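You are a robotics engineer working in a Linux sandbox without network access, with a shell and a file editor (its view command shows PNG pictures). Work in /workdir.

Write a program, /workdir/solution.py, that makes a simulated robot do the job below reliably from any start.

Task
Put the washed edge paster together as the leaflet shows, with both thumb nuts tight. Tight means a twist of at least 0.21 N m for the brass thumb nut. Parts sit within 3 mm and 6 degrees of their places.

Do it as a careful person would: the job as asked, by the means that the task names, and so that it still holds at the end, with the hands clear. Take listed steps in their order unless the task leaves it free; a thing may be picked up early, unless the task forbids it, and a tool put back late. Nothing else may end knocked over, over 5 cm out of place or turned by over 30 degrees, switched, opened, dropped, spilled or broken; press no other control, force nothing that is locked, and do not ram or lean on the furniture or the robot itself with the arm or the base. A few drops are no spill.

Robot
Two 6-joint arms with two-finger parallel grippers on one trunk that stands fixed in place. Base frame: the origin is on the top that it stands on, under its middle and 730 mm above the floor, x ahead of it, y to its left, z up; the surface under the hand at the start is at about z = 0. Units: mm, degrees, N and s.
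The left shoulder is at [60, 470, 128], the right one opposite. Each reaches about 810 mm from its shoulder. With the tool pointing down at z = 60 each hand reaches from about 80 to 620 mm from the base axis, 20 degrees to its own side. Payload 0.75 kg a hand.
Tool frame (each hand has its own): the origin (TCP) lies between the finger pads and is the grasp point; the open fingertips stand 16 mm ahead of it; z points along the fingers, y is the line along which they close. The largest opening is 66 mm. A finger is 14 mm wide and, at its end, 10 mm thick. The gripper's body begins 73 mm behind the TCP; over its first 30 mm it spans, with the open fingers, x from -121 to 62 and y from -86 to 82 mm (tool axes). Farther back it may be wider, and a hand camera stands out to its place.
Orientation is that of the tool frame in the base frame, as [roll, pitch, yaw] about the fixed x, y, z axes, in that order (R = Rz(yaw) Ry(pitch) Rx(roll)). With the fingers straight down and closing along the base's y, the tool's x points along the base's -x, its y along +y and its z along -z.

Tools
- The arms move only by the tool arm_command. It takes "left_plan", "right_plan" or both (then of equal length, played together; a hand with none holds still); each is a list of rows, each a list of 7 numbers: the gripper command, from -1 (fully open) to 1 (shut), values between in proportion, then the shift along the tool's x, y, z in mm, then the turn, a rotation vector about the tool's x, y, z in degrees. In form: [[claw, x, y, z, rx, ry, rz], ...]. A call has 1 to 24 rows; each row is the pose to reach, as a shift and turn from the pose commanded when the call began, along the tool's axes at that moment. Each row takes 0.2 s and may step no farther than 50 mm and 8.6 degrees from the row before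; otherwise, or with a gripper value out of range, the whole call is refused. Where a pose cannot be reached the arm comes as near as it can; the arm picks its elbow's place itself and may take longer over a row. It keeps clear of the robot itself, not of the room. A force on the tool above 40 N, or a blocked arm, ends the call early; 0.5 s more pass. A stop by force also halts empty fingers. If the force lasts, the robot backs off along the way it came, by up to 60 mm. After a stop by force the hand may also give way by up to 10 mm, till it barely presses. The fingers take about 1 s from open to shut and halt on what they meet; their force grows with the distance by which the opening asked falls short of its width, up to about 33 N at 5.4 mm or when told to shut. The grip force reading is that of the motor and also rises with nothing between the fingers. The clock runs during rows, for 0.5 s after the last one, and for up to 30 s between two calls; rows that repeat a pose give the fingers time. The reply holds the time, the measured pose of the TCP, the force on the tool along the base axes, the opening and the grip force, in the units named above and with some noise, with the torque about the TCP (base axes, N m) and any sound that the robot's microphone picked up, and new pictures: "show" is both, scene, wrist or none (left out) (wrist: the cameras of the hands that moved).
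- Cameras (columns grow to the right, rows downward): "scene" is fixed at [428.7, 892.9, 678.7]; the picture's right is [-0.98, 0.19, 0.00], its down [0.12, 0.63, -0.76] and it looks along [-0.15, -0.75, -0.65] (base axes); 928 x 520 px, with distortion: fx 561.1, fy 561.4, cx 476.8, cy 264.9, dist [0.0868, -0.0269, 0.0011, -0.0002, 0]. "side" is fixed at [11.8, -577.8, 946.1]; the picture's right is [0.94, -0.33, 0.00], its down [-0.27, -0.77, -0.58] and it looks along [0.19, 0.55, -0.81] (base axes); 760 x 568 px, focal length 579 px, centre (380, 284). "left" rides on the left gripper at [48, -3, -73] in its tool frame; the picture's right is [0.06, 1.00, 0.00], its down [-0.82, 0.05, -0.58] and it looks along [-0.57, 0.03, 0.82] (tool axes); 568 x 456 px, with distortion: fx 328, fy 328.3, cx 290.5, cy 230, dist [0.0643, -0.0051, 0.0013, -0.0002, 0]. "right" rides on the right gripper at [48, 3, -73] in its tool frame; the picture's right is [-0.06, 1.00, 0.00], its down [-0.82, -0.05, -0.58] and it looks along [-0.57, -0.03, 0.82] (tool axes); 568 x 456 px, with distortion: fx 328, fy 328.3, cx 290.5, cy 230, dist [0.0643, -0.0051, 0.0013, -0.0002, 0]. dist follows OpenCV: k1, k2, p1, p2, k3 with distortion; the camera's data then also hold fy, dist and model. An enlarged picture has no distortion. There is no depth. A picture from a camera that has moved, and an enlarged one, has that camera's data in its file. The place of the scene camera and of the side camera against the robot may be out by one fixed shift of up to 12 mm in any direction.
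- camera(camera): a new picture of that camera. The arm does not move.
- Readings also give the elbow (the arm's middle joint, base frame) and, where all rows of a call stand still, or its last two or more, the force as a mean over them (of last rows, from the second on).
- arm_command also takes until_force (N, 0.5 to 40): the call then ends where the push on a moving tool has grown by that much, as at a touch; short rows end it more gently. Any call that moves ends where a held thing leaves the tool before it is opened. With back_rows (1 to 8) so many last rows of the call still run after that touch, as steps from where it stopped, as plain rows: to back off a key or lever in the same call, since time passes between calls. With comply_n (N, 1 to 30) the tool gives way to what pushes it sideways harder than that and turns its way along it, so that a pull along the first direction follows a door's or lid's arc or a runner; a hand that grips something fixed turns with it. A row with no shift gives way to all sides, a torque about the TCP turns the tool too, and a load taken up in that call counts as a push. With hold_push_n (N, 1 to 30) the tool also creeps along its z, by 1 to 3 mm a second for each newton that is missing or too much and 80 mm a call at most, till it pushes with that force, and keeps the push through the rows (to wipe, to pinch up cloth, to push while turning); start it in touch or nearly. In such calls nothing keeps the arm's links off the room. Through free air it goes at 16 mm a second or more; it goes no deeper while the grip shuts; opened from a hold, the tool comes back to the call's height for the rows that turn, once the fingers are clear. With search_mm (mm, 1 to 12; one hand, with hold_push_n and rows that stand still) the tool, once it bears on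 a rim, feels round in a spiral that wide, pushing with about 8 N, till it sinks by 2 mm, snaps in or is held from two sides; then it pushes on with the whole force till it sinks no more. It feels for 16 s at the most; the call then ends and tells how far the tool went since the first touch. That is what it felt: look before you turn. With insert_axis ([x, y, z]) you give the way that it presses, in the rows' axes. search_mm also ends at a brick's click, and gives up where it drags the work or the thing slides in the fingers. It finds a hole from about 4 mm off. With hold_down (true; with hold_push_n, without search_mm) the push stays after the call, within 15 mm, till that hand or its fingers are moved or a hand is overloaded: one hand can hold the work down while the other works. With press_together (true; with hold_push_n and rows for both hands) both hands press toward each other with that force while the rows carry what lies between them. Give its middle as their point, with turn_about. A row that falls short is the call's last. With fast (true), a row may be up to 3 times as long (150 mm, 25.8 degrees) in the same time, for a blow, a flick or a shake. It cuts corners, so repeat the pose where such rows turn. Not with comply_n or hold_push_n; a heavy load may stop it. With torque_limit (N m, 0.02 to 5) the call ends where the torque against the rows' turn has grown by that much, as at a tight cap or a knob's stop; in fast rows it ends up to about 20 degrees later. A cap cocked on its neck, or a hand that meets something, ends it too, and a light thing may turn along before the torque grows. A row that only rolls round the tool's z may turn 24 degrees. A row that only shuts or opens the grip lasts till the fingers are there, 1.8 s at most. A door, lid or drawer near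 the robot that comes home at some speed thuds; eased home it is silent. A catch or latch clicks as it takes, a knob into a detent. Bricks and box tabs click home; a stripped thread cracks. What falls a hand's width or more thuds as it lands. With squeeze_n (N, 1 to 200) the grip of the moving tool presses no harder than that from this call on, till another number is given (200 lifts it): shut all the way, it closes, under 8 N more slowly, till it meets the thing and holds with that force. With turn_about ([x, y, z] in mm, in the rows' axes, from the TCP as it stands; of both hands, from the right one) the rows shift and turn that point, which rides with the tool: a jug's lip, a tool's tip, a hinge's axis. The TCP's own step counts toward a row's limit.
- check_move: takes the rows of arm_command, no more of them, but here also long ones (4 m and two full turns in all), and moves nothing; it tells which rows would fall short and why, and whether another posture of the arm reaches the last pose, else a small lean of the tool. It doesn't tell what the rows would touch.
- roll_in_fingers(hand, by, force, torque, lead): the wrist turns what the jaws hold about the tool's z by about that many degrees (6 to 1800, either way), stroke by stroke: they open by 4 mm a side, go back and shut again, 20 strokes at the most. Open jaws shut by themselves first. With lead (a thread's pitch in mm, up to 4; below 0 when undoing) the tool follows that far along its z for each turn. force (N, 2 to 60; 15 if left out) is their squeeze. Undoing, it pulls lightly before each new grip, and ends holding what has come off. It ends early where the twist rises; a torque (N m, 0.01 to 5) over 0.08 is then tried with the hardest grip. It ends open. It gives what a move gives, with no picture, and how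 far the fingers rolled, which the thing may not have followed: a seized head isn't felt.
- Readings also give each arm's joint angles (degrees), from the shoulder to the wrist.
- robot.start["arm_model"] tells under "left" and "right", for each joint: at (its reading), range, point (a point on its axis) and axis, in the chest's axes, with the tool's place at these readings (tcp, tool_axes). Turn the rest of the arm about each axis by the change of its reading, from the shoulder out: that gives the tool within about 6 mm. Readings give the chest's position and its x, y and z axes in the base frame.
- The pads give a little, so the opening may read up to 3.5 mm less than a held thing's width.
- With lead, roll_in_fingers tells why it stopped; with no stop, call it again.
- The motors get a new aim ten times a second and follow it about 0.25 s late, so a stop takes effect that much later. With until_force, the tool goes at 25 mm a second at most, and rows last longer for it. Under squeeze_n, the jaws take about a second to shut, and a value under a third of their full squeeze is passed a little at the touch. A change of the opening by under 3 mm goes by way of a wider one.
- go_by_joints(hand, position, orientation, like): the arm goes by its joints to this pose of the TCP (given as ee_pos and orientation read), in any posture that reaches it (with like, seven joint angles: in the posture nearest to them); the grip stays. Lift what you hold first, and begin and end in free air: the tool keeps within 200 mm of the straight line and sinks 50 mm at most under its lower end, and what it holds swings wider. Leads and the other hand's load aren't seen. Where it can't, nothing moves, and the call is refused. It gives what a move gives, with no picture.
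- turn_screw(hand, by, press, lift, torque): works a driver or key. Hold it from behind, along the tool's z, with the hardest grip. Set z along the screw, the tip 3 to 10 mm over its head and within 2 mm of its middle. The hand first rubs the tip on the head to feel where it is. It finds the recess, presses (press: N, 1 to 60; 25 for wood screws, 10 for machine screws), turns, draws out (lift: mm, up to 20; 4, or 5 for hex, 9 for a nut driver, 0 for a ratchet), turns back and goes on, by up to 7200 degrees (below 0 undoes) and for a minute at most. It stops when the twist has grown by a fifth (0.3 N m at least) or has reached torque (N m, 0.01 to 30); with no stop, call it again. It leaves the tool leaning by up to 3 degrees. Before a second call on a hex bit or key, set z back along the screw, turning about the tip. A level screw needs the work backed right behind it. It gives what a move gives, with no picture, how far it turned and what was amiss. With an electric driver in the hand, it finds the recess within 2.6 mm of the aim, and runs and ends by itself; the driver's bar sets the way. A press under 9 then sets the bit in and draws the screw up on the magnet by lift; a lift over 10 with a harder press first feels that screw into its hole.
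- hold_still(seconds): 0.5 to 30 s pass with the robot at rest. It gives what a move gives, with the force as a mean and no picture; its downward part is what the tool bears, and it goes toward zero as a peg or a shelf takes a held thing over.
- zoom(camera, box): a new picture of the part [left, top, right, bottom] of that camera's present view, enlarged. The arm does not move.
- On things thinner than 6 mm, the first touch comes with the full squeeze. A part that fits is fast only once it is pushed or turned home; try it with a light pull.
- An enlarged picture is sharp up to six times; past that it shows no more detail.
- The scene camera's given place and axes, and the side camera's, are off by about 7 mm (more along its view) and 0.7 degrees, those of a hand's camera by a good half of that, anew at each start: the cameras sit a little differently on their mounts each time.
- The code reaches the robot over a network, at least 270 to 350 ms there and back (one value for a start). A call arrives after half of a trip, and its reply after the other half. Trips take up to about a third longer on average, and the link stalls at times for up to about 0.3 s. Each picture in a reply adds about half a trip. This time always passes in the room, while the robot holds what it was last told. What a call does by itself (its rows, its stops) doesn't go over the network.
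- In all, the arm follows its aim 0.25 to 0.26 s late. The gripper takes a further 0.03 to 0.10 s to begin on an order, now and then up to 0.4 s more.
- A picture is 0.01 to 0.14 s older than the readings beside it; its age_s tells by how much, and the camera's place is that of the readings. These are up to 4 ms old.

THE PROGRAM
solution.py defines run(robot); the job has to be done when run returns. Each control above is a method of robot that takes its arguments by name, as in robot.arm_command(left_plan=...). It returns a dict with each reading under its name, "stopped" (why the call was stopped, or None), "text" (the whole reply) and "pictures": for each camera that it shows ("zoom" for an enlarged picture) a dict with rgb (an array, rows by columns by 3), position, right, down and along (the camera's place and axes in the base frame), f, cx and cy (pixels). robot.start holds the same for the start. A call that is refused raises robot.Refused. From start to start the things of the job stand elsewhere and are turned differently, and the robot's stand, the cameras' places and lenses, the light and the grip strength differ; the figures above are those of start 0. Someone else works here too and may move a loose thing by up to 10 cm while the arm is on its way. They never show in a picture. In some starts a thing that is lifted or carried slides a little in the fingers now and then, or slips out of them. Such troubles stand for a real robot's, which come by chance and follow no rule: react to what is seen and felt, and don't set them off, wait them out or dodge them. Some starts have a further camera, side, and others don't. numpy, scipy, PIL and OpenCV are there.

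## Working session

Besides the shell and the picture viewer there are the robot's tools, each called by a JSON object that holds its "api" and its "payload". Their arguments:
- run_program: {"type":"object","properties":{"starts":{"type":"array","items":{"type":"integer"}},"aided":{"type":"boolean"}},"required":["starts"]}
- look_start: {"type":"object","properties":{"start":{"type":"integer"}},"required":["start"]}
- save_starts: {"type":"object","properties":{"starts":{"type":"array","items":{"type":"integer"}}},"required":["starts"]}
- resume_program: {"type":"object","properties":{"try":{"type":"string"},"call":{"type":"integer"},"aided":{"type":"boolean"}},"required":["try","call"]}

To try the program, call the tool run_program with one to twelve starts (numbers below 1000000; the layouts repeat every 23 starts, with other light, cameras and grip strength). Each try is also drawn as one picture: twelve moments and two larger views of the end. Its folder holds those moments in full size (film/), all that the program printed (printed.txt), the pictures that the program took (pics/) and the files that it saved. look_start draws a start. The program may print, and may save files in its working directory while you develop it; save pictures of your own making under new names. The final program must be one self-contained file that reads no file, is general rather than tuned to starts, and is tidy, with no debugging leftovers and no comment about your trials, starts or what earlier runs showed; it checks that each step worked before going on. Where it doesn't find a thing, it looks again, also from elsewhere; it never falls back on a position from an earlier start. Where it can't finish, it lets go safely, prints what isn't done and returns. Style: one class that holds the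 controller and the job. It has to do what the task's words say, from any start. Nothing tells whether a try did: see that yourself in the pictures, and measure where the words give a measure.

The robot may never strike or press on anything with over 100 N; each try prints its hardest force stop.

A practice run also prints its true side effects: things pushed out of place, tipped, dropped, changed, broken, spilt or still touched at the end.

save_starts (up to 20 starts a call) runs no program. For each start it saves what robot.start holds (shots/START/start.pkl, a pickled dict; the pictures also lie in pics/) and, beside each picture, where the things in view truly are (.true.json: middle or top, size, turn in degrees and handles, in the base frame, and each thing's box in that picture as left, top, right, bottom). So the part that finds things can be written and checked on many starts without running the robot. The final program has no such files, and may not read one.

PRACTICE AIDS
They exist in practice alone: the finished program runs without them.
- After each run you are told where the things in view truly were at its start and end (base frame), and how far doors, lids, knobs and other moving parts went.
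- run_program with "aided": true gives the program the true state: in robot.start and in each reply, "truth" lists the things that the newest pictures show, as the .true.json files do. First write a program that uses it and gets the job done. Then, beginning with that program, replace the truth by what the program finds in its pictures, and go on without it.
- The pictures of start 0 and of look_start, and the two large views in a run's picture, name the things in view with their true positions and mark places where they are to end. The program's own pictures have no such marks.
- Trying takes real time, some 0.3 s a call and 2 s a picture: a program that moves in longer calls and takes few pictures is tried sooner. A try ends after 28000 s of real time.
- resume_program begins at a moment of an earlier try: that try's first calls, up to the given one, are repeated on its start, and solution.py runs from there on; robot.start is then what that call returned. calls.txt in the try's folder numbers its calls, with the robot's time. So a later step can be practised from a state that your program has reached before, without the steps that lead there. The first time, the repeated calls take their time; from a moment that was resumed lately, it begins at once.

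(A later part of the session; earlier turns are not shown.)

```bash
cd /workdir; cat src/b_view.py
```

```text
# ---------------------------------------------------------------- pictures

def camera_pose(picture):
    pose = np.eye(4)
    u, _, vt = np.linalg.svd(np.c_[picture["right"], picture["down"], picture["along"]])
    pose[:3, :3], pose[:3, 3] = u @ vt, picture["position"]
    return pose


def make_view(picture):
    """A picture with its lens, as log brightness and two colour shares, white balanced on the grey table."""
    rgb = np.asarray(picture["rgb"], np.float32) + 6.0
    greys = rgb[::4, ::4].reshape(-1, 3)
    greys = greys[(greys.min(axis=1) > 65) & (greys.max(axis=1) < 1.35 * greys.min(axis=1))]
    white = np.median(greys / greys.mean(axis=1, keepdims=True), axis=0) if len(greys) > 50 else np.ones(3)
    rgb = cv2.GaussianBlur(rgb / np.float32(white), (0, 0), 0.7)
    red, green, blue = cv2.split(rgb)
    total = red + green + blue
    tone = cv2.merge([np.log(total / 3), 2.12 * (red - green) / total, 1.22 * (red + green - 2 * blue) / total])
    return Record(tone=tone, pose=camera_pose(picture), size=rgb.shape[1::-1], masks={},
                  focal=np.array([picture["f"], picture.get("fy", picture["f"])]),
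                  centre=np.array([picture["cx"], picture["cy"]]) - 0.5,
                  dist=np.array(picture.get("dist", np.zeros(5)), float))


def project(view, points):
    """Pixels of points given in the camera's axes."""
    depth = np.maximum(points[..., 2], 1.0)
    x, y = points[..., 0] / depth, points[..., 1] / depth
    k1, k2, p1, p2, fx, fy, cx, cy = np.r_[view.dist[:4], view.focal, view.centre].tolist()
    square = np.minimum(x * x + y * y, 2.0)
    gain = 1 + square * (k1 + k2 * square) + 2 * p1 * y + 2 * p2 * x
    return np.stack([(x * gain + p2 * square) * fx + cx, (y * gain + p1 * square) * fy + cy], axis=-1)


def in_picture(view, pixels, border=2):
    columns, rows = pixels[..., 0], pixels[..., 1]
    return (np.minimum(columns, rows) >= border) & (columns < view.size[0] - border) & (rows < view.size[1] - border)


HUES = {"green": (188, 22, 0.14), "blue": (246, 14, 0.28), "red": (33, 9, 0.28), "gold": (73, 8, 0.42),
        "wood": (57, 6, 0.28)}
GREYS = ("steel", "white", "black")


def colour_mask(view, colour):
    """How well, from 0 to 1, each pixel has the colour. Paper is what outshines the table."""
    if colour not in view.masks:
        view.masks = dict(list(view.masks.items())[-1:])
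        a, b = view.tone[..., 1], view.tone[..., 2]
        strength = np.hypot(a, b)
        if colour in HUES:
            hue, width, least = HUES[colour]
            off = np.abs(wrap(np.degrees(np.arctan2(b, a)) - hue))
            mask = np.clip(2.0 - off / width, 0, 1) * np.clip(2 * strength / least - 1, 0, 1)
        else:
            mask = np.clip(2.5 - strength / 0.1, 0, 1)
        if colour == "paper":
            light = view.tone[..., 0]
            mask *= np.clip((light - np.percentile(light[light > light.mean() - 0.2], 30)) / 0.2 - 0.6, 0, 1)
        view.masks[colour] = mask.astype(np.float32)
    return view.masks[colour]


def sample(image, pixels):
    pixels = pixels.astype(np.float32)
    return cv2.remap(image, pixels[..., 0], pixels[..., 1], cv2.INTER_LINEAR, borderMode=cv2.BORDER_REPLICATE)


def outline_mask(view, shape, pose):
    """The pixels that the shape covers when it has this pose in the camera's axes."""
    mask = np.zeros(view.size[::-1], np.uint8)
    for part in shape.solids:
        corners = carry(pose, part.corners)
        ahead, behind = corners[corners[:, 2] > 10], corners[corners[:, 2] <= 10, None]
        if len(ahead):
            cuts = behind + (ahead - behind) * (10 - behind[..., 2:]) / (ahead[:, 2:] - behind[..., 2:])
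            pixels = project(view, np.vstack([ahead, cuts.reshape(-1, 3)]))
            cv2.fillConvexPoly(mask, cv2.convexHull((pixels * 8).round().astype(np.int32)), 1, shift=3)
    return mask


def visible_edges(view, shape, pose, screens=(), most=500, whole=False):
    """The edge points of a shape that this view shows (whole: also beyond its border). Poses are in its axes.

    screens lists (shape, pose, margin) of other things that may stand in the way."""
    edge, eye = shape.edge, inv(pose)[:3, 3]
    sight = unit(edge.point - eye)
    face_a, face_b = -(edge.normal_a * sight).sum(axis=1), -(edge.normal_b * sight).sum(axis=1)
    contour = face_a * face_b < 0
    sharp = (edge.normal_a * edge.normal_b).sum(axis=1) < 0.8
    crease = (np.minimum(face_a, face_b) > 0.08) & (sharp | edge.rim) & (edge.colour != "black")
    side = np.cross(sight, edge.along)
    index = np.flatnonzero((contour | crease) & (np.linalg.norm(side, axis=1) > 0.25))
    if not whole:
        index = index[in_picture(view, project(view, carry(pose, edge.point[index])), 3)]
    index = index[:3 * most]
    middle = unit(edge.normal_a[index] + edge.normal_b[index])
    side = unit(side[index])
    side *= np.where((side * middle).sum(axis=1) < 0, -1, 1)[:, None]
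    clear = ~hidden_by(shape, eye, edge.point[index] + 0.2 * middle - 0.3 * sight[index])
    points = edge.point[index] + edge.rounding[index, None] * (
        np.where(contour[index, None], side, middle) - np.sqrt(2) * middle)
    seen = carry(pose, points)
    clear &= seen[:, 2] > 20
    for other, other_pose, margin in screens:
        back = inv(other_pose)
        clear[clear] = ~hidden_by(other, back[:3, 3], carry(back, seen[clear]), margin)
    keep = np.flatnonzero(clear)[:most]
    index, points, seen, side = index[keep], points[keep], seen[keep], side[keep]
    pixels = project(view, seen)
    tangent = unit(project(view, seen + 0.1 * edge.along[index] @ pose[:3, :3].T) - pixels)
    normal = np.c_[tangent[:, 1], -tangent[:, 0]]
    outward = project(view, seen + 0.1 * side @ pose[:3, :3].T) - pixels
    normal *= np.where((normal * outward).sum(axis=1) < 0, -1, 1)[:, None]
    outer = contour[index] & ~hidden_by(shape, eye, eye + 1.6 * (edge.point[index] + 1.5 * side - eye))
    # A face seen at a grazing angle mirrors what is behind it, and a hole shows it: their colour is not to be trusted.
    glossy = (sharp & (np.where(contour, np.maximum(face_a, face_b), np.minimum(face_a, face_b)) < 0.4) | edge.rim)[index]
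    return Record(index=index, point=points, pixel=pixels, normal=normal, outer=outer, glossy=glossy,
                  colour=edge.colour[index])


def slopes_of(view):
    weighted = cv2.multiply(view.tone, (1.0, 1.3, 1.3, 0.0))
    return [cv2.Scharr(weighted, -1, *order, scale=1 / 32) for order in ((1, 0), (0, 1))]


def edge_strength(view, edges, reach):
    """For each edge point, how much the picture looks like that edge at -reach .. reach pixels across it.

    Gives the slope of the plain brightness, which peaks right on an edge, and how good an edge would be there."""
    normal = edges.normal[:, None, :]
    tangent = normal[..., ::-1] * (1, -1)
    line = edges.pixel[:, None, :] + np.arange(-reach, reach + 1)[None, :, None] * normal
    slope_x, slope_y = (sum(sample(s, line + k * tangent) for k in (-2, -1, 0, 1, 2)) / 5 for s in slopes_of(view))
    across = np.linalg.norm(slope_x * normal[..., :1] + slope_y * normal[..., 1:], axis=2)
    along = np.linalg.norm(slope_x * tangent[..., :1] + slope_y * tangent[..., 1:], axis=2)
    weight = np.clip(1.5 - 2.5 * along / (across + 1e-4), 0, 1) * in_picture(view, line)
    for colour in set(edges.colour):
        rows = edges.colour == colour
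        mask = colour_mask(view, colour)
        inner, beyond = (sample(mask, line[rows] + k * normal[rows]) for k in (-2.5, 2.5))
        if colour in HUES:
            glossy = edges.glossy[rows, None]
            weight[rows] *= np.where(edges.outer[rows, None], np.maximum(inner, 0.6 * glossy) * (1 - 0.85 * beyond),
                                     np.where(glossy, np.maximum(inner, beyond), inner * beyond))
        else:
            weight[rows] *= 0.15 + 0.85 * inner
    return across * np.exp(sample(view.tone, line)[..., 0]), weight * across ** 2 / (across ** 2 + 0.02 ** 2)


def find_peaks(slope, merit, count=6):
    """The strongest few edges on each search line: where they are (pixels) and how good (0 to 1)."""
    before, here, after = slope[:, :-2], slope[:, 1:-1], slope[:, 2:]
    good = np.where((here > before) & (here >= after), merit[:, 1:-1], 0)
    place = np.arange(here.shape[1]) - here.shape[1] // 2 + 0.5 * (after - before) / np.maximum(
        2 * here - before - after, 1e-6) * (good > 0)
    best = np.argsort(-good, axis=1)[:, :count]
    return np.take_along_axis(place, best, 1), np.take_along_axis(good, best, 1)


def edge_jacobian(view, edges, pose):
    """Pixels that each edge point moves across its edge for a step of the shape in its own axes."""
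    seen = carry(pose, edges.point)
    scale = edges.normal * view.focal / seen[:, 2:]
    pull = np.c_[scale, -(scale * seen[:, :2]).sum(axis=1) / seen[:, 2]] @ pose[:3, :3]
    return np.c_[pull, np.radians(np.cross(edges.point, pull))]


def settle(jacobian, place, good, starts, offset, widths, worth):
    """From each start, climb to the nearest step that lays the edges on peaks. Steps are in units of the prior."""
    steps = starts
    for width in widths:
        miss = place[None] - (steps @ jacobian.T).astype(np.float32)[..., None]
        like = good[None] * np.exp(-0.5 * (miss / width) ** 2)
        total = like.sum(axis=2) + 0.15
        share = like.sum(axis=2) / total * worth / width ** 2
        pull = (like * miss).sum(axis=2) / total * worth / width ** 2
        stiffness = np.einsum("sn,ni,nj->sij", share, jacobian, jacobian, optimize=True) + np.eye(len(offset))
        steps = steps + np.linalg.solve(stiffness, (pull @ jacobian - steps - offset)[..., None])[..., 0]
    score = worth * np.log(total / 0.15).sum(axis=1) - 0.5 * ((steps + offset) ** 2).sum(axis=1)
    return steps, score, stiffness, like.max(axis=2)


def best_starts(jacobian, place, good, offset, reach, rng, keep=10):
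    """Search the whole prior, from coarse to fine, for the steps that lay most edges on peaks."""
    table = np.zeros((len(place), 2 * reach + 1), np.float32)
    np.maximum.at(table, (np.arange(len(place))[:, None], np.clip(place.round().astype(int) + reach, 0, 2 * reach)),
                  good)
    rows, size = np.arange(len(place)) * table.shape[1], len(offset)
    moves, directions = np.linalg.eigh(jacobian.T @ jacobian / len(place))
    moves = np.sqrt(np.maximum(moves, 1e-9))
    steps = np.vstack([np.zeros(size), 1.2 * rng.normal(size=(2500, size)) - offset])
    width = max(moves.max() / 5, 1.0)
    while True:
        field = gaussian_filter1d(maximum_filter1d(table, int(width) * 2 + 1, axis=1), 0.6 * width, axis=1)
        columns = np.clip((steps @ jacobian.T).round().astype(int) + reach, 0, 2 * reach)
        score = field.ravel()[rows + columns].mean(axis=1) - 0.003 * ((steps + offset) ** 2).sum(axis=1)
        steps = steps[np.argsort(-score)[:60]]
        if width <= 1.0:
            break
        width = max(width / 1.7, 1.0)
        spread = np.minimum(1.3 * width / moves, 0.6)
        steps = np.vstack([steps, np.repeat(steps, 25, axis=0) + rng.normal(size=(1500, size)) * spread @ directions.T])
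    chosen = [steps[0]]
    for step in steps[1:]:
        if len(chosen) < keep and min(np.linalg.norm((step - other) @ directions * moves) for other in chosen) > 1.0:
            chosen.append(step)
    return np.array(chosen)


def fit_shape(views, shape, guess, spread, most=400):
    """Lay a shape's edges on the pictures.

    views lists (view, the camera's pose, screens) in the axes of guess. spread (6 x k) is the square root of
    the guess's covariance, as steps in the shape's own axes. Gives the pose, its covariance and the share of
    the edges that were found: of all, of the outline, and of the rims of holes."""
    rng = np.random.default_rng(1)
    offset, pose = np.zeros(spread.shape[1]), guess
    fit = Record(pose=guess, support=0.0, outer_support=0.0, rim_support=0.0, count=0, covariance=spread @ spread.T)
    for stage in ("wide", "near", "fine"):
        seen = []
        for view, camera, screens in views:
            back = inv(camera)
            edges = visible_edges(view, shape, back @ pose, [(s, back @ p, m) for s, p, m in screens], most)
            if len(edges.index) >= 8:
                seen.append((view, edges, edge_jacobian(view, edges, back @ pose) @ spread))
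        if not seen:
            return fit
        jacobian = np.vstack([item[2] for item in seen])
        doubt = np.percentile(np.linalg.norm(jacobian, axis=1), 90)
        reach = int(np.clip({"wide": 3 * doubt + 4, "near": min(doubt + 4, 9), "fine": 4}[stage], 4, 110))
        peaks = [find_peaks(*edge_strength(view, edges, reach + 1), count=min(reach // 2 + 1, 12))
                 for view, edges, _ in seen]
        place, good = (np.vstack(column).astype(np.float32) for column in zip(*peaks))
        worth = min(1.0, 60.0 / len(place))
        if stage == "fine":
            starts, widths = np.zeros((1, len(offset))), (1.2, 1.0, 0.8, 0.8, 0.8, 0.8)
        else:
            narrow = 1.0 if stage == "wide" else min(1.0, 3.0 / doubt)
            starts = narrow * best_starts(jacobian * narrow, place, good, offset * narrow, reach, rng)
            widths = (2.0, 1.5, 1.2, 1.0, 1.0)
        steps, score, stiffness, found = settle(jacobian, place, good, starts, offset, widths, worth)
        best = np.argmax(score)
        offset, pose = offset + steps[best], pose @ from_step(spread @ steps[best])
    outer = np.concatenate([edges.outer for _, edges, _ in seen])
    found = np.minimum(found[best] / 0.4, 1.0)
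    rim = np.concatenate([shape.edge.rim[edges.index] for _, edges, _ in seen])
    return Record(pose=pose, support=found.mean(), outer_support=found[outer].mean() if outer.any() else 0.0,
                  rim_support=(found[rim].sum() + 6) / (rim.sum() + 10), count=len(found),
                  covariance=spread @ np.linalg.inv(stiffness[best]) @ spread.T)


def spread_of(millimetres, degrees, axes=np.eye(4)):
    """A spread (6 x 6) for shifts along and turns about the given axes, which are a pose in the shape's own."""
    spread = np.zeros((6, 6))
    spread[:3, :3] = spread[3:, 3:] = axes[:3, :3]
    spread[:3, 3:] = np.radians(np.cross(axes[:3, 3], axes[:3, :3].T).T)
    return spread * np.r_[np.broadcast_to(millimetres, 3), np.broadcast_to(degrees, 3)]


def root_of(covariance):
    sizes, directions = np.linalg.eigh(covariance)
    return directions * np.sqrt(np.maximum(sizes, 1e-9))
```

```bash
cd /workdir; cat src/f_find.py; cat harness.py; cat build.py
```

```text
# ---------------------------------------------------------------- finding things

def place_shot(shot):
    """Work out, by what is known of the arm now, from where a picture was taken."""
    shot.tool = tool_at(shot.arm, shot.joints)
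    shot.camera, shot.fingers = shot.tool @ shot.arm.mount, (finger_shape(shot.opening), shot.tool, 1.0)
    return shot


def find_mount(views, drawn):
    """How a camera truly sits on its hand, by where it sees the open fingertips."""
    fits, spread = [], spread_of((3.5, 3.5, 5), 0.3, drawn)
    for across, down, along in itertools.product((0, -6, 6), (0, -6, 6), (0, -9, 9)):
        guess = shift(*drawn[:3, :3] @ (across, down, along))
        fits.append(fit_shape([(view, drawn, []) for view in views], OPEN_TIPS, guess, spread))
        if fits[-1].support > 0.88:
            break
    best = max(fits, key=lambda fit: fit.support)
    print(f"fingers: {best.support:.2f}", to_step(best.pose).round(1))
    return inv(best.pose) @ drawn if best.support > 0.5 else drawn


def edge_field(view, blur):
    """The direction of the edges near each pixel, as a doubled angle."""
    slope_x, slope_y = slopes_of(view)
    field = cv2.merge([(slope_x ** 2 - slope_y ** 2).sum(axis=2), 2 * (slope_x * slope_y).sum(axis=2)])
    field /= (slope_x ** 2 + slope_y ** 2).sum(axis=2, keepdims=True) + 0.025 ** 2
    return cv2.GaussianBlur(field, (0, 0), blur) * max(1.0, blur / 1.5)


def covered_pixels(shot, screens):
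    mask = np.zeros(shot.view.size[::-1], np.uint8)
    for shape, pose, *_ in screens:
        mask |= outline_mask(shot.view, shape, inv(shot.camera) @ pose)
    return cv2.dilate(mask, np.ones((5, 5))) > 0


def like_coloured(screens, kind):
    """Of known things, only those pieces that might be taken for a thing of this kind."""
    colours = (GREYS if kind.colour in GREYS else (kind.colour,)) + ("paper", None)
    return [(Record(solids=[part for part in shape.solids if part.colour in colours]), pose)
            for shape, pose, _ in screens]


def make_clues(shot, kind, tolerance, screens, askew=False):
    """What a picture tells about where a thing of this kind may be. If askew, that may be in front of the screens."""
    view = shot.view
    scale = view.focal[0] / shot.camera[2, 3]
    blur, width = max(1.5, tolerance * scale), min(np.sort(kind.shape.high - kind.shape.low)[1], 60)
    shown = free = ~covered_pixels(shot, [shot.fingers] + screens)
    tint = colour_mask(view, kind.colour)
    if askew:
        shown = ~covered_pixels(shot, [shot.fingers])
        over, free = ~free, shown & ~covered_pixels(shot, like_coloured(screens, kind))
        tint = tint * (1 - colour_mask(view, "green"))

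    def square(millimetres):
        return np.ones((int(millimetres * scale) | 1,) * 2)

    if kind.colour in GREYS:
        blobs = (np.linalg.norm(edge_field(view, 1.0), axis=2) > 0.4) & (cv2.erode(tint * free, square(6)) > 0.3)
        if askew:
            blobs |= cv2.morphologyEx(np.uint8(tint * free * over > 0.5), cv2.MORPH_OPEN, square(7)) > 0
        blobs = cv2.erode(cv2.morphologyEx(np.uint8(blobs), cv2.MORPH_CLOSE, square(1.2 * width)), square(width / 2))
    else:
        blobs = cv2.morphologyEx(np.uint8((tint > 0.5) & free), cv2.MORPH_CLOSE, square(width))
        blobs = cv2.morphologyEx(blobs, cv2.MORPH_OPEN, square(7))
    return Record(view=view, back=inv(shot.camera), blur=blur, blobs=blobs, free=free,
                  field=np.int16(100 * np.dstack([edge_field(view, blur), shown])),
                  tint=np.uint8(100 * cv2.GaussianBlur(tint, (0, 0), blur / 2)))


def blob_votes(clue, places):
    """How well the picture shows each place, and the same where it shows a blob there."""
    seen = carry(clue.back, places)
    pixels, distance = project(clue.view, seen).round().astype(int), np.linalg.norm(seen, axis=-1)
    inside = in_picture(clue.view, pixels) & (distance < 650)
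    (columns, rows), votes = pixels[inside].T, np.zeros((2,) + inside.shape)
    votes[0, inside] = clue.free[rows, columns] * (400 / distance[inside]) ** 2
    votes[1, inside] = votes[0, inside] * clue.blobs[rows, columns]
    return votes


def seed_groups(clues, heights, spacing, most):
    """Groups of places at these heights where most pictures show a blob, each with the pictures that show it best."""
    grid = np.stack(np.meshgrid(np.arange(-40, 680, spacing), np.arange(-650, 650, spacing), [0.0]), -1)[:, :, 0]
    layers = []
    for height in heights:
        ballots = (blob_votes(clue, grid + height * Z) for clue in clues)
        sights, votes, voters = sum(np.r_[ballot, ballot[1:] > 0] for ballot in ballots)
        layers.append((votes > 0.5 * sights + 0.1) & (voters >= min(len(heights), 2)))
    groups, count = label(layers, np.ones((3, 3, 3)))
    for number in range(1, count + 1):
        layer, row, column = np.nonzero(groups == number)
        places = grid[row, column] + np.outer(np.take(heights, layer), Z)
        worth = np.array([blob_votes(clue, places)[1].sum() for clue in clues])
        if len(places) > 3:
            yield places, [clues[k] for k in np.argsort(-worth)[:most] if worth[k] > 0]


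def match_places(clue, kind, pose, offsets):
    """How well the picture shows the kind in this pose, shifted by each offset, and how much of it is in view."""
    edges = visible_edges(clue.view, kind.shape, clue.back @ pose, most=60, whole=True)
    if len(edges.index) < 10:
        return np.zeros((2, len(offsets)))
    seen = np.float32(carry(clue.back @ pose, edges.point)) + np.float32(offsets @ clue.back[:3, :3].T)[:, None]
    pixels = project(clue.view, seen)
    field = sample(clue.field, pixels) / np.float32(100)
    x, y = edges.normal.T
    own = edges.colour == kind.colour
    inner, beyond = (sample(clue.tint, pixels + k * clue.blur * edges.normal) / np.float32(100) for k in (-1.3, 1.3))
    score = np.minimum(field[..., 0] * (x * x - y * y) + field[..., 1] * 2 * x * y, 1.0) * (1 - 0.7 * own * (1 - inner))
    if kind.colour not in GREYS:
        score = np.where(own & edges.outer, (score + inner) / 2 - beyond, score)
    shown = in_picture(clue.view, pixels) * field[..., 2]
    return np.array([(score * shown).mean(axis=1), shown.mean(axis=1)])


def pictures_for(kind):
    """How many pictures it takes to show all of a thing."""
    return max(3, int(kind.shape.radius / 28))


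def alike(kind, pose, other):
    corners, there = kind.shape.corners, carry(other, kind.shape.corners)
    return any(np.linalg.norm(carry(pose @ twin, corners) - there, axis=1).max() < kind.shape.radius / 2
               for twin in kind.twins)


def distinct(proposals, kind, screens, count, gaps=(-8, np.inf)):
    """The best few of these proposals that are unlike each other, and whose gap to the other things is within gaps."""
    chosen, others = [], [screen[:2] for screen in screens]
    for proposal in sorted(proposals, key=lambda proposal: -proposal.score)[:300]:
        if len(chosen) == count or proposal.score < 0.17:
            break
        if not any(alike(kind, proposal.pose, other.pose) for other in chosen) and (
                gaps[0] < gap_to(others, kind.shape, proposal.pose) < gaps[1]):
            chosen.append(proposal)
    return chosen


def best_place(clues, kind, pose, offsets):
    offsets = offsets[offsets[:, 2] + lowest_point(kind.shape, pose) > -3 - kind.shape.radius / 20]
    if not len(offsets):
        return Record(score=0.0, pose=pose)
    total, shown = sum(match_places(clue, kind, pose, offsets) for clue in clues)
    score = total / (shown + 0.3)
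    return Record(score=score.max(), pose=shift(*offsets[np.argmax(score)]) @ pose)


def propose(shots, kind, rests, screens):
    """Rough poses, the likeliest first, in which a thing of this kind may lie on the table."""
    tolerance = max(2.0, kind.shape.radius / 22)
    clues, proposals = [make_clues(shot, kind, tolerance, screens) for shot in shots], []
    for rest in rests:
        mark = carry(rest, kind.mark)
        same = (np.abs(rest[2, :3] @ kind.twins[:, :3, :3] - rest[2, :3]).max(axis=1) < 0.01).sum()
        yaws = np.arange(*(kind.yaws or (0, 360 / same)), np.degrees(2 * tolerance / kind.shape.radius))
        for places, best_clues in seed_groups(clues, [mark[2]], 1.6 * tolerance, pictures_for(kind)):
            middle = places.mean(axis=0)
            found = [best_place(best_clues, kind, shift(*middle) @ turn(Z, yaw) @ shift(*-mark) @ rest, places - middle)
                     for yaw in yaws]
            for rank, proposal in enumerate(distinct(found, kind, screens, 3)):
                proposals.append(Record(score=proposal.score * 0.8 ** rank, pose=proposal.pose))
    return sorted(proposals, key=lambda proposal: -proposal.score)


def innermost(places, count):
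    return places[np.argsort(np.linalg.norm(places - places.mean(axis=0), axis=1))[:count]]


def propose_askew(shots, kind, screens):
    """Rough poses, the likeliest first, in which a thing of this kind may lie on other things or lean against them."""
    rng, tolerance, proposals = np.random.default_rng(0), max(2.5, kind.shape.radius / 16), []
    clues = [make_clues(shot, kind, tolerance, screens, True) for shot in shots]
    supports = [(shape, inv(pose)) for shape, pose, _ in screens if shape is not MAST and shape is not PEDESTAL]
    groups = [(rng.permutation(innermost(places, 1200))[:250], len(places), best_clues)
              for places, best_clues in seed_groups(clues, np.arange(8, 130, 5.0), 5.0, 4)]
    groups = [group for group in groups if any(
        depth_inside(shape, carry(back, group[0])).max() > -kind.shape.radius for shape, back in supports)]
    for places, _, best_clues in sorted(groups, key=lambda group: -group[1])[:3]:
        found = [best_place(best_clues, kind, turn(rotation, 1.0) @ shift(*-kind.mark), places)
                 for rotation in Rotation.random(900, random_state=0).as_rotvec(degrees=True)]
        for degrees in (9, 5):
            seeds = distinct(found, kind, screens, 8, (-4 - degrees, 4 + degrees))
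            found = seeds + [
                best_place(best_clues, kind, seed.pose @ turned_about(kind.mark, rng.normal(size=3), degrees),
                           rng.normal(size=(60, 3)) * degrees / 2) for seed in seeds * 24]
        proposals += distinct(found, kind, screens, 3, (-8, 8))
    return sorted(proposals, key=lambda proposal: -proposal.score)


def resting_spread(kind, pose, millimetres, degrees, lift):
    """The spread of a thing that lies on the table. A roller may also rest on something, up to about lift higher."""
    level = inv(pose) @ shift(*carry(pose, kind.centre))
    if kind.round_about is X:
        level = level @ turn(Z, yaw_of(pose))
        return spread_of((millimetres, millimetres, lift), (0.1, lift / 2, degrees), level)
    return spread_of((millimetres, millimetres, 0.7), (0.4, 0.4, degrees), level)


def confirm(shots, kind, pose, screens, askew=False):
    """Fit a proposal to the pictures that show it best."""
    views = [(shot.view, shot.camera, [shot.fingers] + screens) for shot in shots]
    worth = []
    for view, camera, blocking in views:
        back = inv(camera)
        edges = visible_edges(view, kind.shape, back @ pose, [(s, back @ p, m) for s, p, m in blocking[:1]], 2000)
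        worth.append(edges.outer.sum() / np.linalg.norm(camera[:3, 3] - pose[:3, 3]) ** 2)
    size = max(2.5, kind.shape.radius / 30)
    degrees = np.degrees(1.3 * size / kind.shape.radius)
    if askew:
        spread = spread_of(size, 1.5 * degrees, shift(*kind.centre))
    else:
        spread = resting_spread(kind, pose, size, degrees, 8.0)
    best_views = [views[k] for k in np.argsort(worth)[::-1][:pictures_for(kind)]]
    fit = fit_shape(best_views, kind.shape, pose, spread, most=250)
    marks = [fit.support, fit.outer_support] + [fit.rim_support] * 2 * (kind is KEEPER)
    fit.quality = np.mean(marks) * min(1.0, fit.count / 150) ** 0.5
    # An upright nut also fits on one that lies boss up, but not the other way round.
    fit.quality += 0.1 * (kind is NUT and fit.pose[2, 2] < -0.9)
    return fit


def centre_leaflet(shots, pose, screens):
    """The borders of the leaflet's panels look like its ends. Slide it along its length to where the paper is."""
    along = np.arange(-600, 601, 5.0)
    foot = np.array([[(x, y, z) for x in along] for y, z in ((-94, 7), (-88, 18), (-80, 33))])
    paper, shown = np.zeros((2, len(along)))
    for shot in shots:
        seen = carry(inv(shot.camera) @ pose, foot)
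        pixels = project(shot.view, seen)
        free = in_picture(shot.view, pixels) * (seen[..., 2] > 50) * (
            sample(np.uint8(covered_pixels(shot, [shot.fingers] + screens)), pixels) == 0)
        paper += (free * sample(colour_mask(shot.view, "paper"), pixels)).sum(axis=0)
        shown += free.sum(axis=0)
    length = np.ones(int(np.ptp(LEAFLET.shape.corners[:, 0]) / 5) + 1)
    cover = np.convolve((paper - 0.35 * shown) / (shown + 2), length, "same") - np.abs(along) / 1000
    return pose @ shift(along[np.argmax(cover)])


def unlikeliness(kind, pose, screens, mirages, askew):
    """What speaks against a thing in this pose: it is not upright, lies in another or in the table, is askew with
    nothing to rest on, or was sought there in vain."""
    centre, upright = carry(pose, kind.centre), kind.rests[0] @ kind.twins
    gap, foot = gap_to([screen[:2] for screen in screens], kind.shape, pose), lowest_point(kind.shape, pose)
    toppled = (upright[:, 2, :3] @ pose[2, :3]).max() < 0.9
    missed = sum(np.linalg.norm(carry(other.pose, kind.centre) - centre) < 15
                 for other in mirages if other.kind is kind)
    return (toppled * (0.04 + max(centre[2] - foot - kind.centre[2], 0) / 150) + max(-min(gap, foot) - 4, 0) / 30
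            + askew * (0.08 + max(gap - 4, 0) / 60) + 0.12 * missed)


def find_kind(shots, kind, screens, mirages, effort):
    """The best fit of a thing of this kind in the pictures, or None.

    With an effort of 0 a clear upright one will do; with 2, one that lies askew is looked for too."""
    fits, behind = [], [screen for screen in screens if screen[0] is not CRADLE.shape]

    def judge(poses, askew=False):
        for pose in poses:
            fits.append(confirm(shots, kind, pose, screens, askew))
            fits[-1].quality -= unlikeliness(kind, fits[-1].pose, screens, mirages, askew)
            fits[-1].askew = askew
        fits.sort(key=lambda fit: -fit.quality)

    for rests in (kind.rests[:1], kind.rests[1:]):
        if rests and (effort or not fits or fits[0].quality < max(kind.sure, 0.6)):
            judge(proposal.pose for proposal in propose(shots, kind, rests, behind)[:4 + len(rests)])
    if effort > 1 and not (fits and fits[0].quality > 0.72):
        judge([proposal.pose for proposal in propose_askew(shots, kind, screens)[:5]], True)
        for fit in [fit for fit in fits if fit.askew][:2 * (kind.round_about is not X)]:
            judge([fit.pose @ turned_about(kind.shape.middle, axis, angle)
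                   for axis in (X, Y, Z) for angle in (-90, 90, 180)], True)
    if fits and kind is LEAFLET:
        fits, pose = [], centre_leaflet(shots, fits[0].pose, screens)
        judge([pose])
    print(f"  {kind.name}:", *(f"{fit.quality:.2f}@{fit.pose[:3, 3].round()}" for fit in fits[:3]))
    return fits[0] if fits and fits[0].quality > kind.sure - 0.04 * fits[0].askew else None


def looks_hollow(shot, pose):
    """Whether the top of a trough that lies flat is darker inside than along its rim."""
    top = TROUGH.shape.high[2] * (pose[2, 2] > 0)
    free, light = np.uint8(~covered_pixels(shot, [shot.fingers])), []
    for inset in (1.5, 9.0):
        corners = rounded_outline(*TROUGH.shape.high[:2] - inset, 1.0, top)
        ring = np.linspace(corners, np.roll(corners, 1, axis=0), 12)
        pixels = project(shot.view, carry(inv(shot.camera) @ pose, ring))
        light.append(np.where(in_picture(shot.view, pixels) & (sample(free, pixels) > 0),
                              sample(shot.view.tone, pixels)[..., 0], np.nan))
    print("  hollow", np.nanmean(light[0] - light[1]))
    return np.nanmean(light[0] - light[1]) > 0.06
exec(open('/workdir/t13.py').read().split("if __name__")[0])
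import traceback,io,contextlib,builtins
KINDS={k.name:k for k in NAMES.values()}
def said(r): return ' '.join(l for l in r['text'].split('\n') if not l.startswith(('stops so far','t:','left_','right_','chest','left joints','right joints')))
class Wrap:
    def __init__(s,robot,n=0): s.r=robot;s.start=robot.start;s.Refused=robot.Refused;s.n=n;s.t=0;s.last=None;s.log=open('replies.txt','w');s.truth={};s.checks=0
    def __getattr__(s,name):
        def call(**k):
            s.checks+=name=='check_move'
            if s.n-s.checks>CAP[0] or s.checks>1500: raise KeyError('cap')
            r=getattr(s.r,name)(**k);s.n+=1;s.last=r
            h='left' if ('left_plan' in k or k.get('hand')=='left') else 'right'
            if 't' in r:
                s.t=r['t'];s.log.write(f"{s.n} {name} t={r['t']} {h} pos={r[h+'_ee_pos']} F={r[h+'_wrist_force']} op={r[h+'_opening']} gf={r[h+'_grasp_force']} stop={r['stopped']} "+said(r)+'\n');s.log.flush()
                if said(r).strip(): print('   SAID',s.n,said(r))
            if r.get('truth'): s.log.write(f"{s.n} truth "+json.dumps([{k:v for k,v in t.items() if k not in('box','size')} for t in r['truth']])+'\n')
            return r
        return call
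_fit=fit_shape;_count=[0]
def fit_shape(views,shape,guess,spread,*a,**k):
    f=_fit(views,shape,guess,spread,*a,**k)
    if not QUIET[0] and len(views)==1:
        v,cam,scr=views[0];_count[0]+=1;print(f'[{_count[0]}]',end='')
        if not hasattr(v,'file'):
            v.file=f'img{_count[0]:03d}.jpg';cv2.imwrite('f/'+v.file,np.ascontiguousarray(v.rgb[:,:,::-1]),[1,97])
        pickle.dump((dict(file=v.file,focal=v.focal,centre=v.centre,dist=v.dist,size=v.size,white=v.white),cam,[(name_of(s),p,m) for s,p,m in scr],name_of(shape),guess,spread,f.pose),open(f'f/fit{_count[0]:03d}.pkl','wb'))
    return f
QUIET=[False];CAP=[1300]
FIXED={'tips':OPEN_TIPS,'mast':MAST,'pedestal':PEDESTAL,**{n:k.shape for n,k in KINDS.items()}}
def name_of(shape):
    for n,s in FIXED.items():
        if s is shape:return n
    return round(2*shape.solids[1].corners[0,1])
def shape_named(n): return FIXED[n] if n in FIXED else finger_shape(n)
class Saver(pickle.Pickler):
    def persistent_id(s,o):
        if isinstance(o,Record):
            for n,k in KINDS.items():
                if k is o:return n
        for n,k in FIXED.items():
            if k is o:return 'shape '+n
class Loader(pickle.Unpickler):
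    def persistent_load(s,n): return FIXED[n[6:]] if n.startswith('shape ') else KINDS[n]
def save_state(job,tag):
    for a in job.arms: a.lens=Record(**{k:v for k,v in vars(a.lens).items() if k in('focal','centre','dist','size')})
    Saver(open(f'f/state{job.robot.n}.pkl','wb')).dump(({k:v for k,v in vars(job).items() if k not in('robot','troubles')},job.robot.n))
    print(f'== call {job.robot.n} t={job.robot.t} {tag}',flush=True)
def load_state(robot,f):
    d,n=Loader(open(f,'rb')).load();job=EdgePasterJob.__new__(EdgePasterJob);vars(job).update(d)
    if robot: job.robot=Wrap(robot,n);job.troubles=(RuntimeError,ValueError,robot.Refused)
    return job
def load_fit(f):
    d,cam,scr,name,guess,spread,pose=pickle.load(open(f,'rb'));rgb=cv2.imread(os.path.dirname(f)+'/'+d['file'])[:,:,::-1].copy()
    v=make_view(dict(rgb=rgb,right=X,down=Y,along=Z,position=np.zeros(3),f=d['focal'][0],fy=d['focal'][1],cx=d['centre'][0]+.5,cy=d['centre'][1]+.5,dist=d['dist']),d['white'])
    return Record(view=v,cam=cam,screens=[(shape_named(n),p,m) for n,p,m in scr],shape=shape_named(name),name=name,guess=guess,spread=spread,pose=pose)
def show(d,pose,scale=2,crop=True):
    b=inv(d.cam);return overlay(d.view,[(d.shape,b@pose,[(s,b@p,m) for s,p,m in d.screens])],scale,crop)
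def refit(d,**k): return _fit([(d.view,d.cam,d.screens)],d.shape,d.guess,d.spread,**k)
def side_by_side(ims,f='v/a.jpg',h=None):
    h=h or max(i.shape[0] for i in ims);cv2.imwrite(f,np.hstack([cv2.resize(i,None,fx=h/i.shape[0],fy=h/i.shape[0])[:h] for i in ims]),[1,90])
_follow=EdgePasterJob.follow;JLOG=[]
def _logged(self,arm,path,*a,**k):
    before=(arm.reading.copy(),arm.aim.copy(),arm.leaning.copy());_follow(self,arm,path,*a,**k)
    JLOG.append((arm.hand,*before,arm.intent.copy(),arm.reading.copy(),arm.aim.copy(),arm.leaning.copy(),None if not arm.load else arm.load.kind.name))
EdgePasterJob.follow=_logged
_advance=EdgePasterJob.advance
def _adv(self,kind,*a):
    save_state(self,kind.name);return _advance(self,kind,*a)
EdgePasterJob.advance=_adv
def drive(robot,state=None,body=None):
    os.makedirs('f',exist_ok=True);t0=time.time();c0=time.process_time()
    open('f/src.py','w').write(''.join(open(f).read() for f in sorted(glob.glob('/workdir/src/*.py'))))
    with open('log.txt','w',buffering=1) as log,contextlib.redirect_stdout(log):
        try:
            if state:
                job=load_state(robot,state);job.survey=lambda:True
                _s=save_state
                globals()['save_state']=lambda job,tag:(vars(job).pop('survey',None),_s(job,tag))
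            else: job=EdgePasterJob(Wrap(robot))
            body(job) if body else job.run()
        except Exception: traceback.print_exc(file=log)
    pickle.dump(JLOG,open('f/jlog.pkl','wb'))
    lines=open('log.txt').read().split('\n')
    print('\n'.join([l[:150] for l in lines if l.startswith(('Trouble','The '))][:8]+[l for l in lines[-4:] if l and not l.startswith(('Trouble','The ',' ','[','=='))]),f'\nreal {time.time()-t0:.0f} cpu {time.process_time()-c0:.0f} calls {job.robot.n}')
def load_shots(run,job,first=0,last=9999,opening=66):
    out=[];d=glob.glob(f'/workdir/runs/{run}*')[0]
    calls=[int(l.split()[0]) for l in open(d+'/calls.txt') if l.split()[-1]=='camera']
    files=sorted([f for f in glob.glob(d+'/pics/*.png') if not os.path.basename(f).startswith('000')],key=lambda f:int(os.path.basename(f).split('_')[0]))
    for n,f in zip(calls[-len(files):],files):
        h=os.path.basename(f)[:-4].split('_')[1]
        if first<=n<=last:
            arm=job.arms[h=='right'];view=make_view(load_pic(f))
            out.append(place_shot(Record(view=view,arm=arm,joints=solve_joints(arm.drawn_shoulder,view.pose@inv(arm.drawn_mount)),opening=opening,n=n)))
    return out
def sheet(shots,items,cols=4,width=1900,f='v/a.jpg'):
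    fs=[]
    for s in shots:
        b=inv(s.camera);cv2.imwrite(f'/workdir/v/{s.n}.png',overlay(s.view,[(sh,b@p,[]) for sh,p in items],1.0,False));fs.append(f'v/{s.n}.png')
    os.system(f'cd /workdir; python3 mont.py {f} {cols} {width} '+' '.join(fs))
import ast,glob,sys
src=''.join(open(f).read() for f in sorted(glob.glob('/workdir/src/*.py')))
lines=src.split('\n');drop=set()
KEEP=('print(f"Trouble','print("Not done','print("The ','print(f"The ','print(refusal')
for node in ast.walk(ast.parse(src)):
    if isinstance(node,ast.Expr) and isinstance(node.value,ast.Call) and getattr(node.value.func,'id','')=='print':
        if not lines[node.lineno-1].strip().startswith(KEEP): drop|=set(range(node.lineno-1,node.end_lineno))
for node in ast.walk(ast.parse(src)):
    if isinstance(node,ast.If) and not node.orelse and all(b.lineno-1 in drop for b in node.body): drop|=set(range(node.lineno-1,node.end_lineno))
out='\n'.join(l for i,l in enumerate(lines) if i not in drop)
compile(out,'solution.py','exec')
open(sys.argv[1] if len(sys.argv)>1 else '/workdir/solution.py','w').write(out)
print(len(out.split('\n')),'lines;',len(drop),'dropped; long:',sum(len(l)>120 for l in out.split('\n')))
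```

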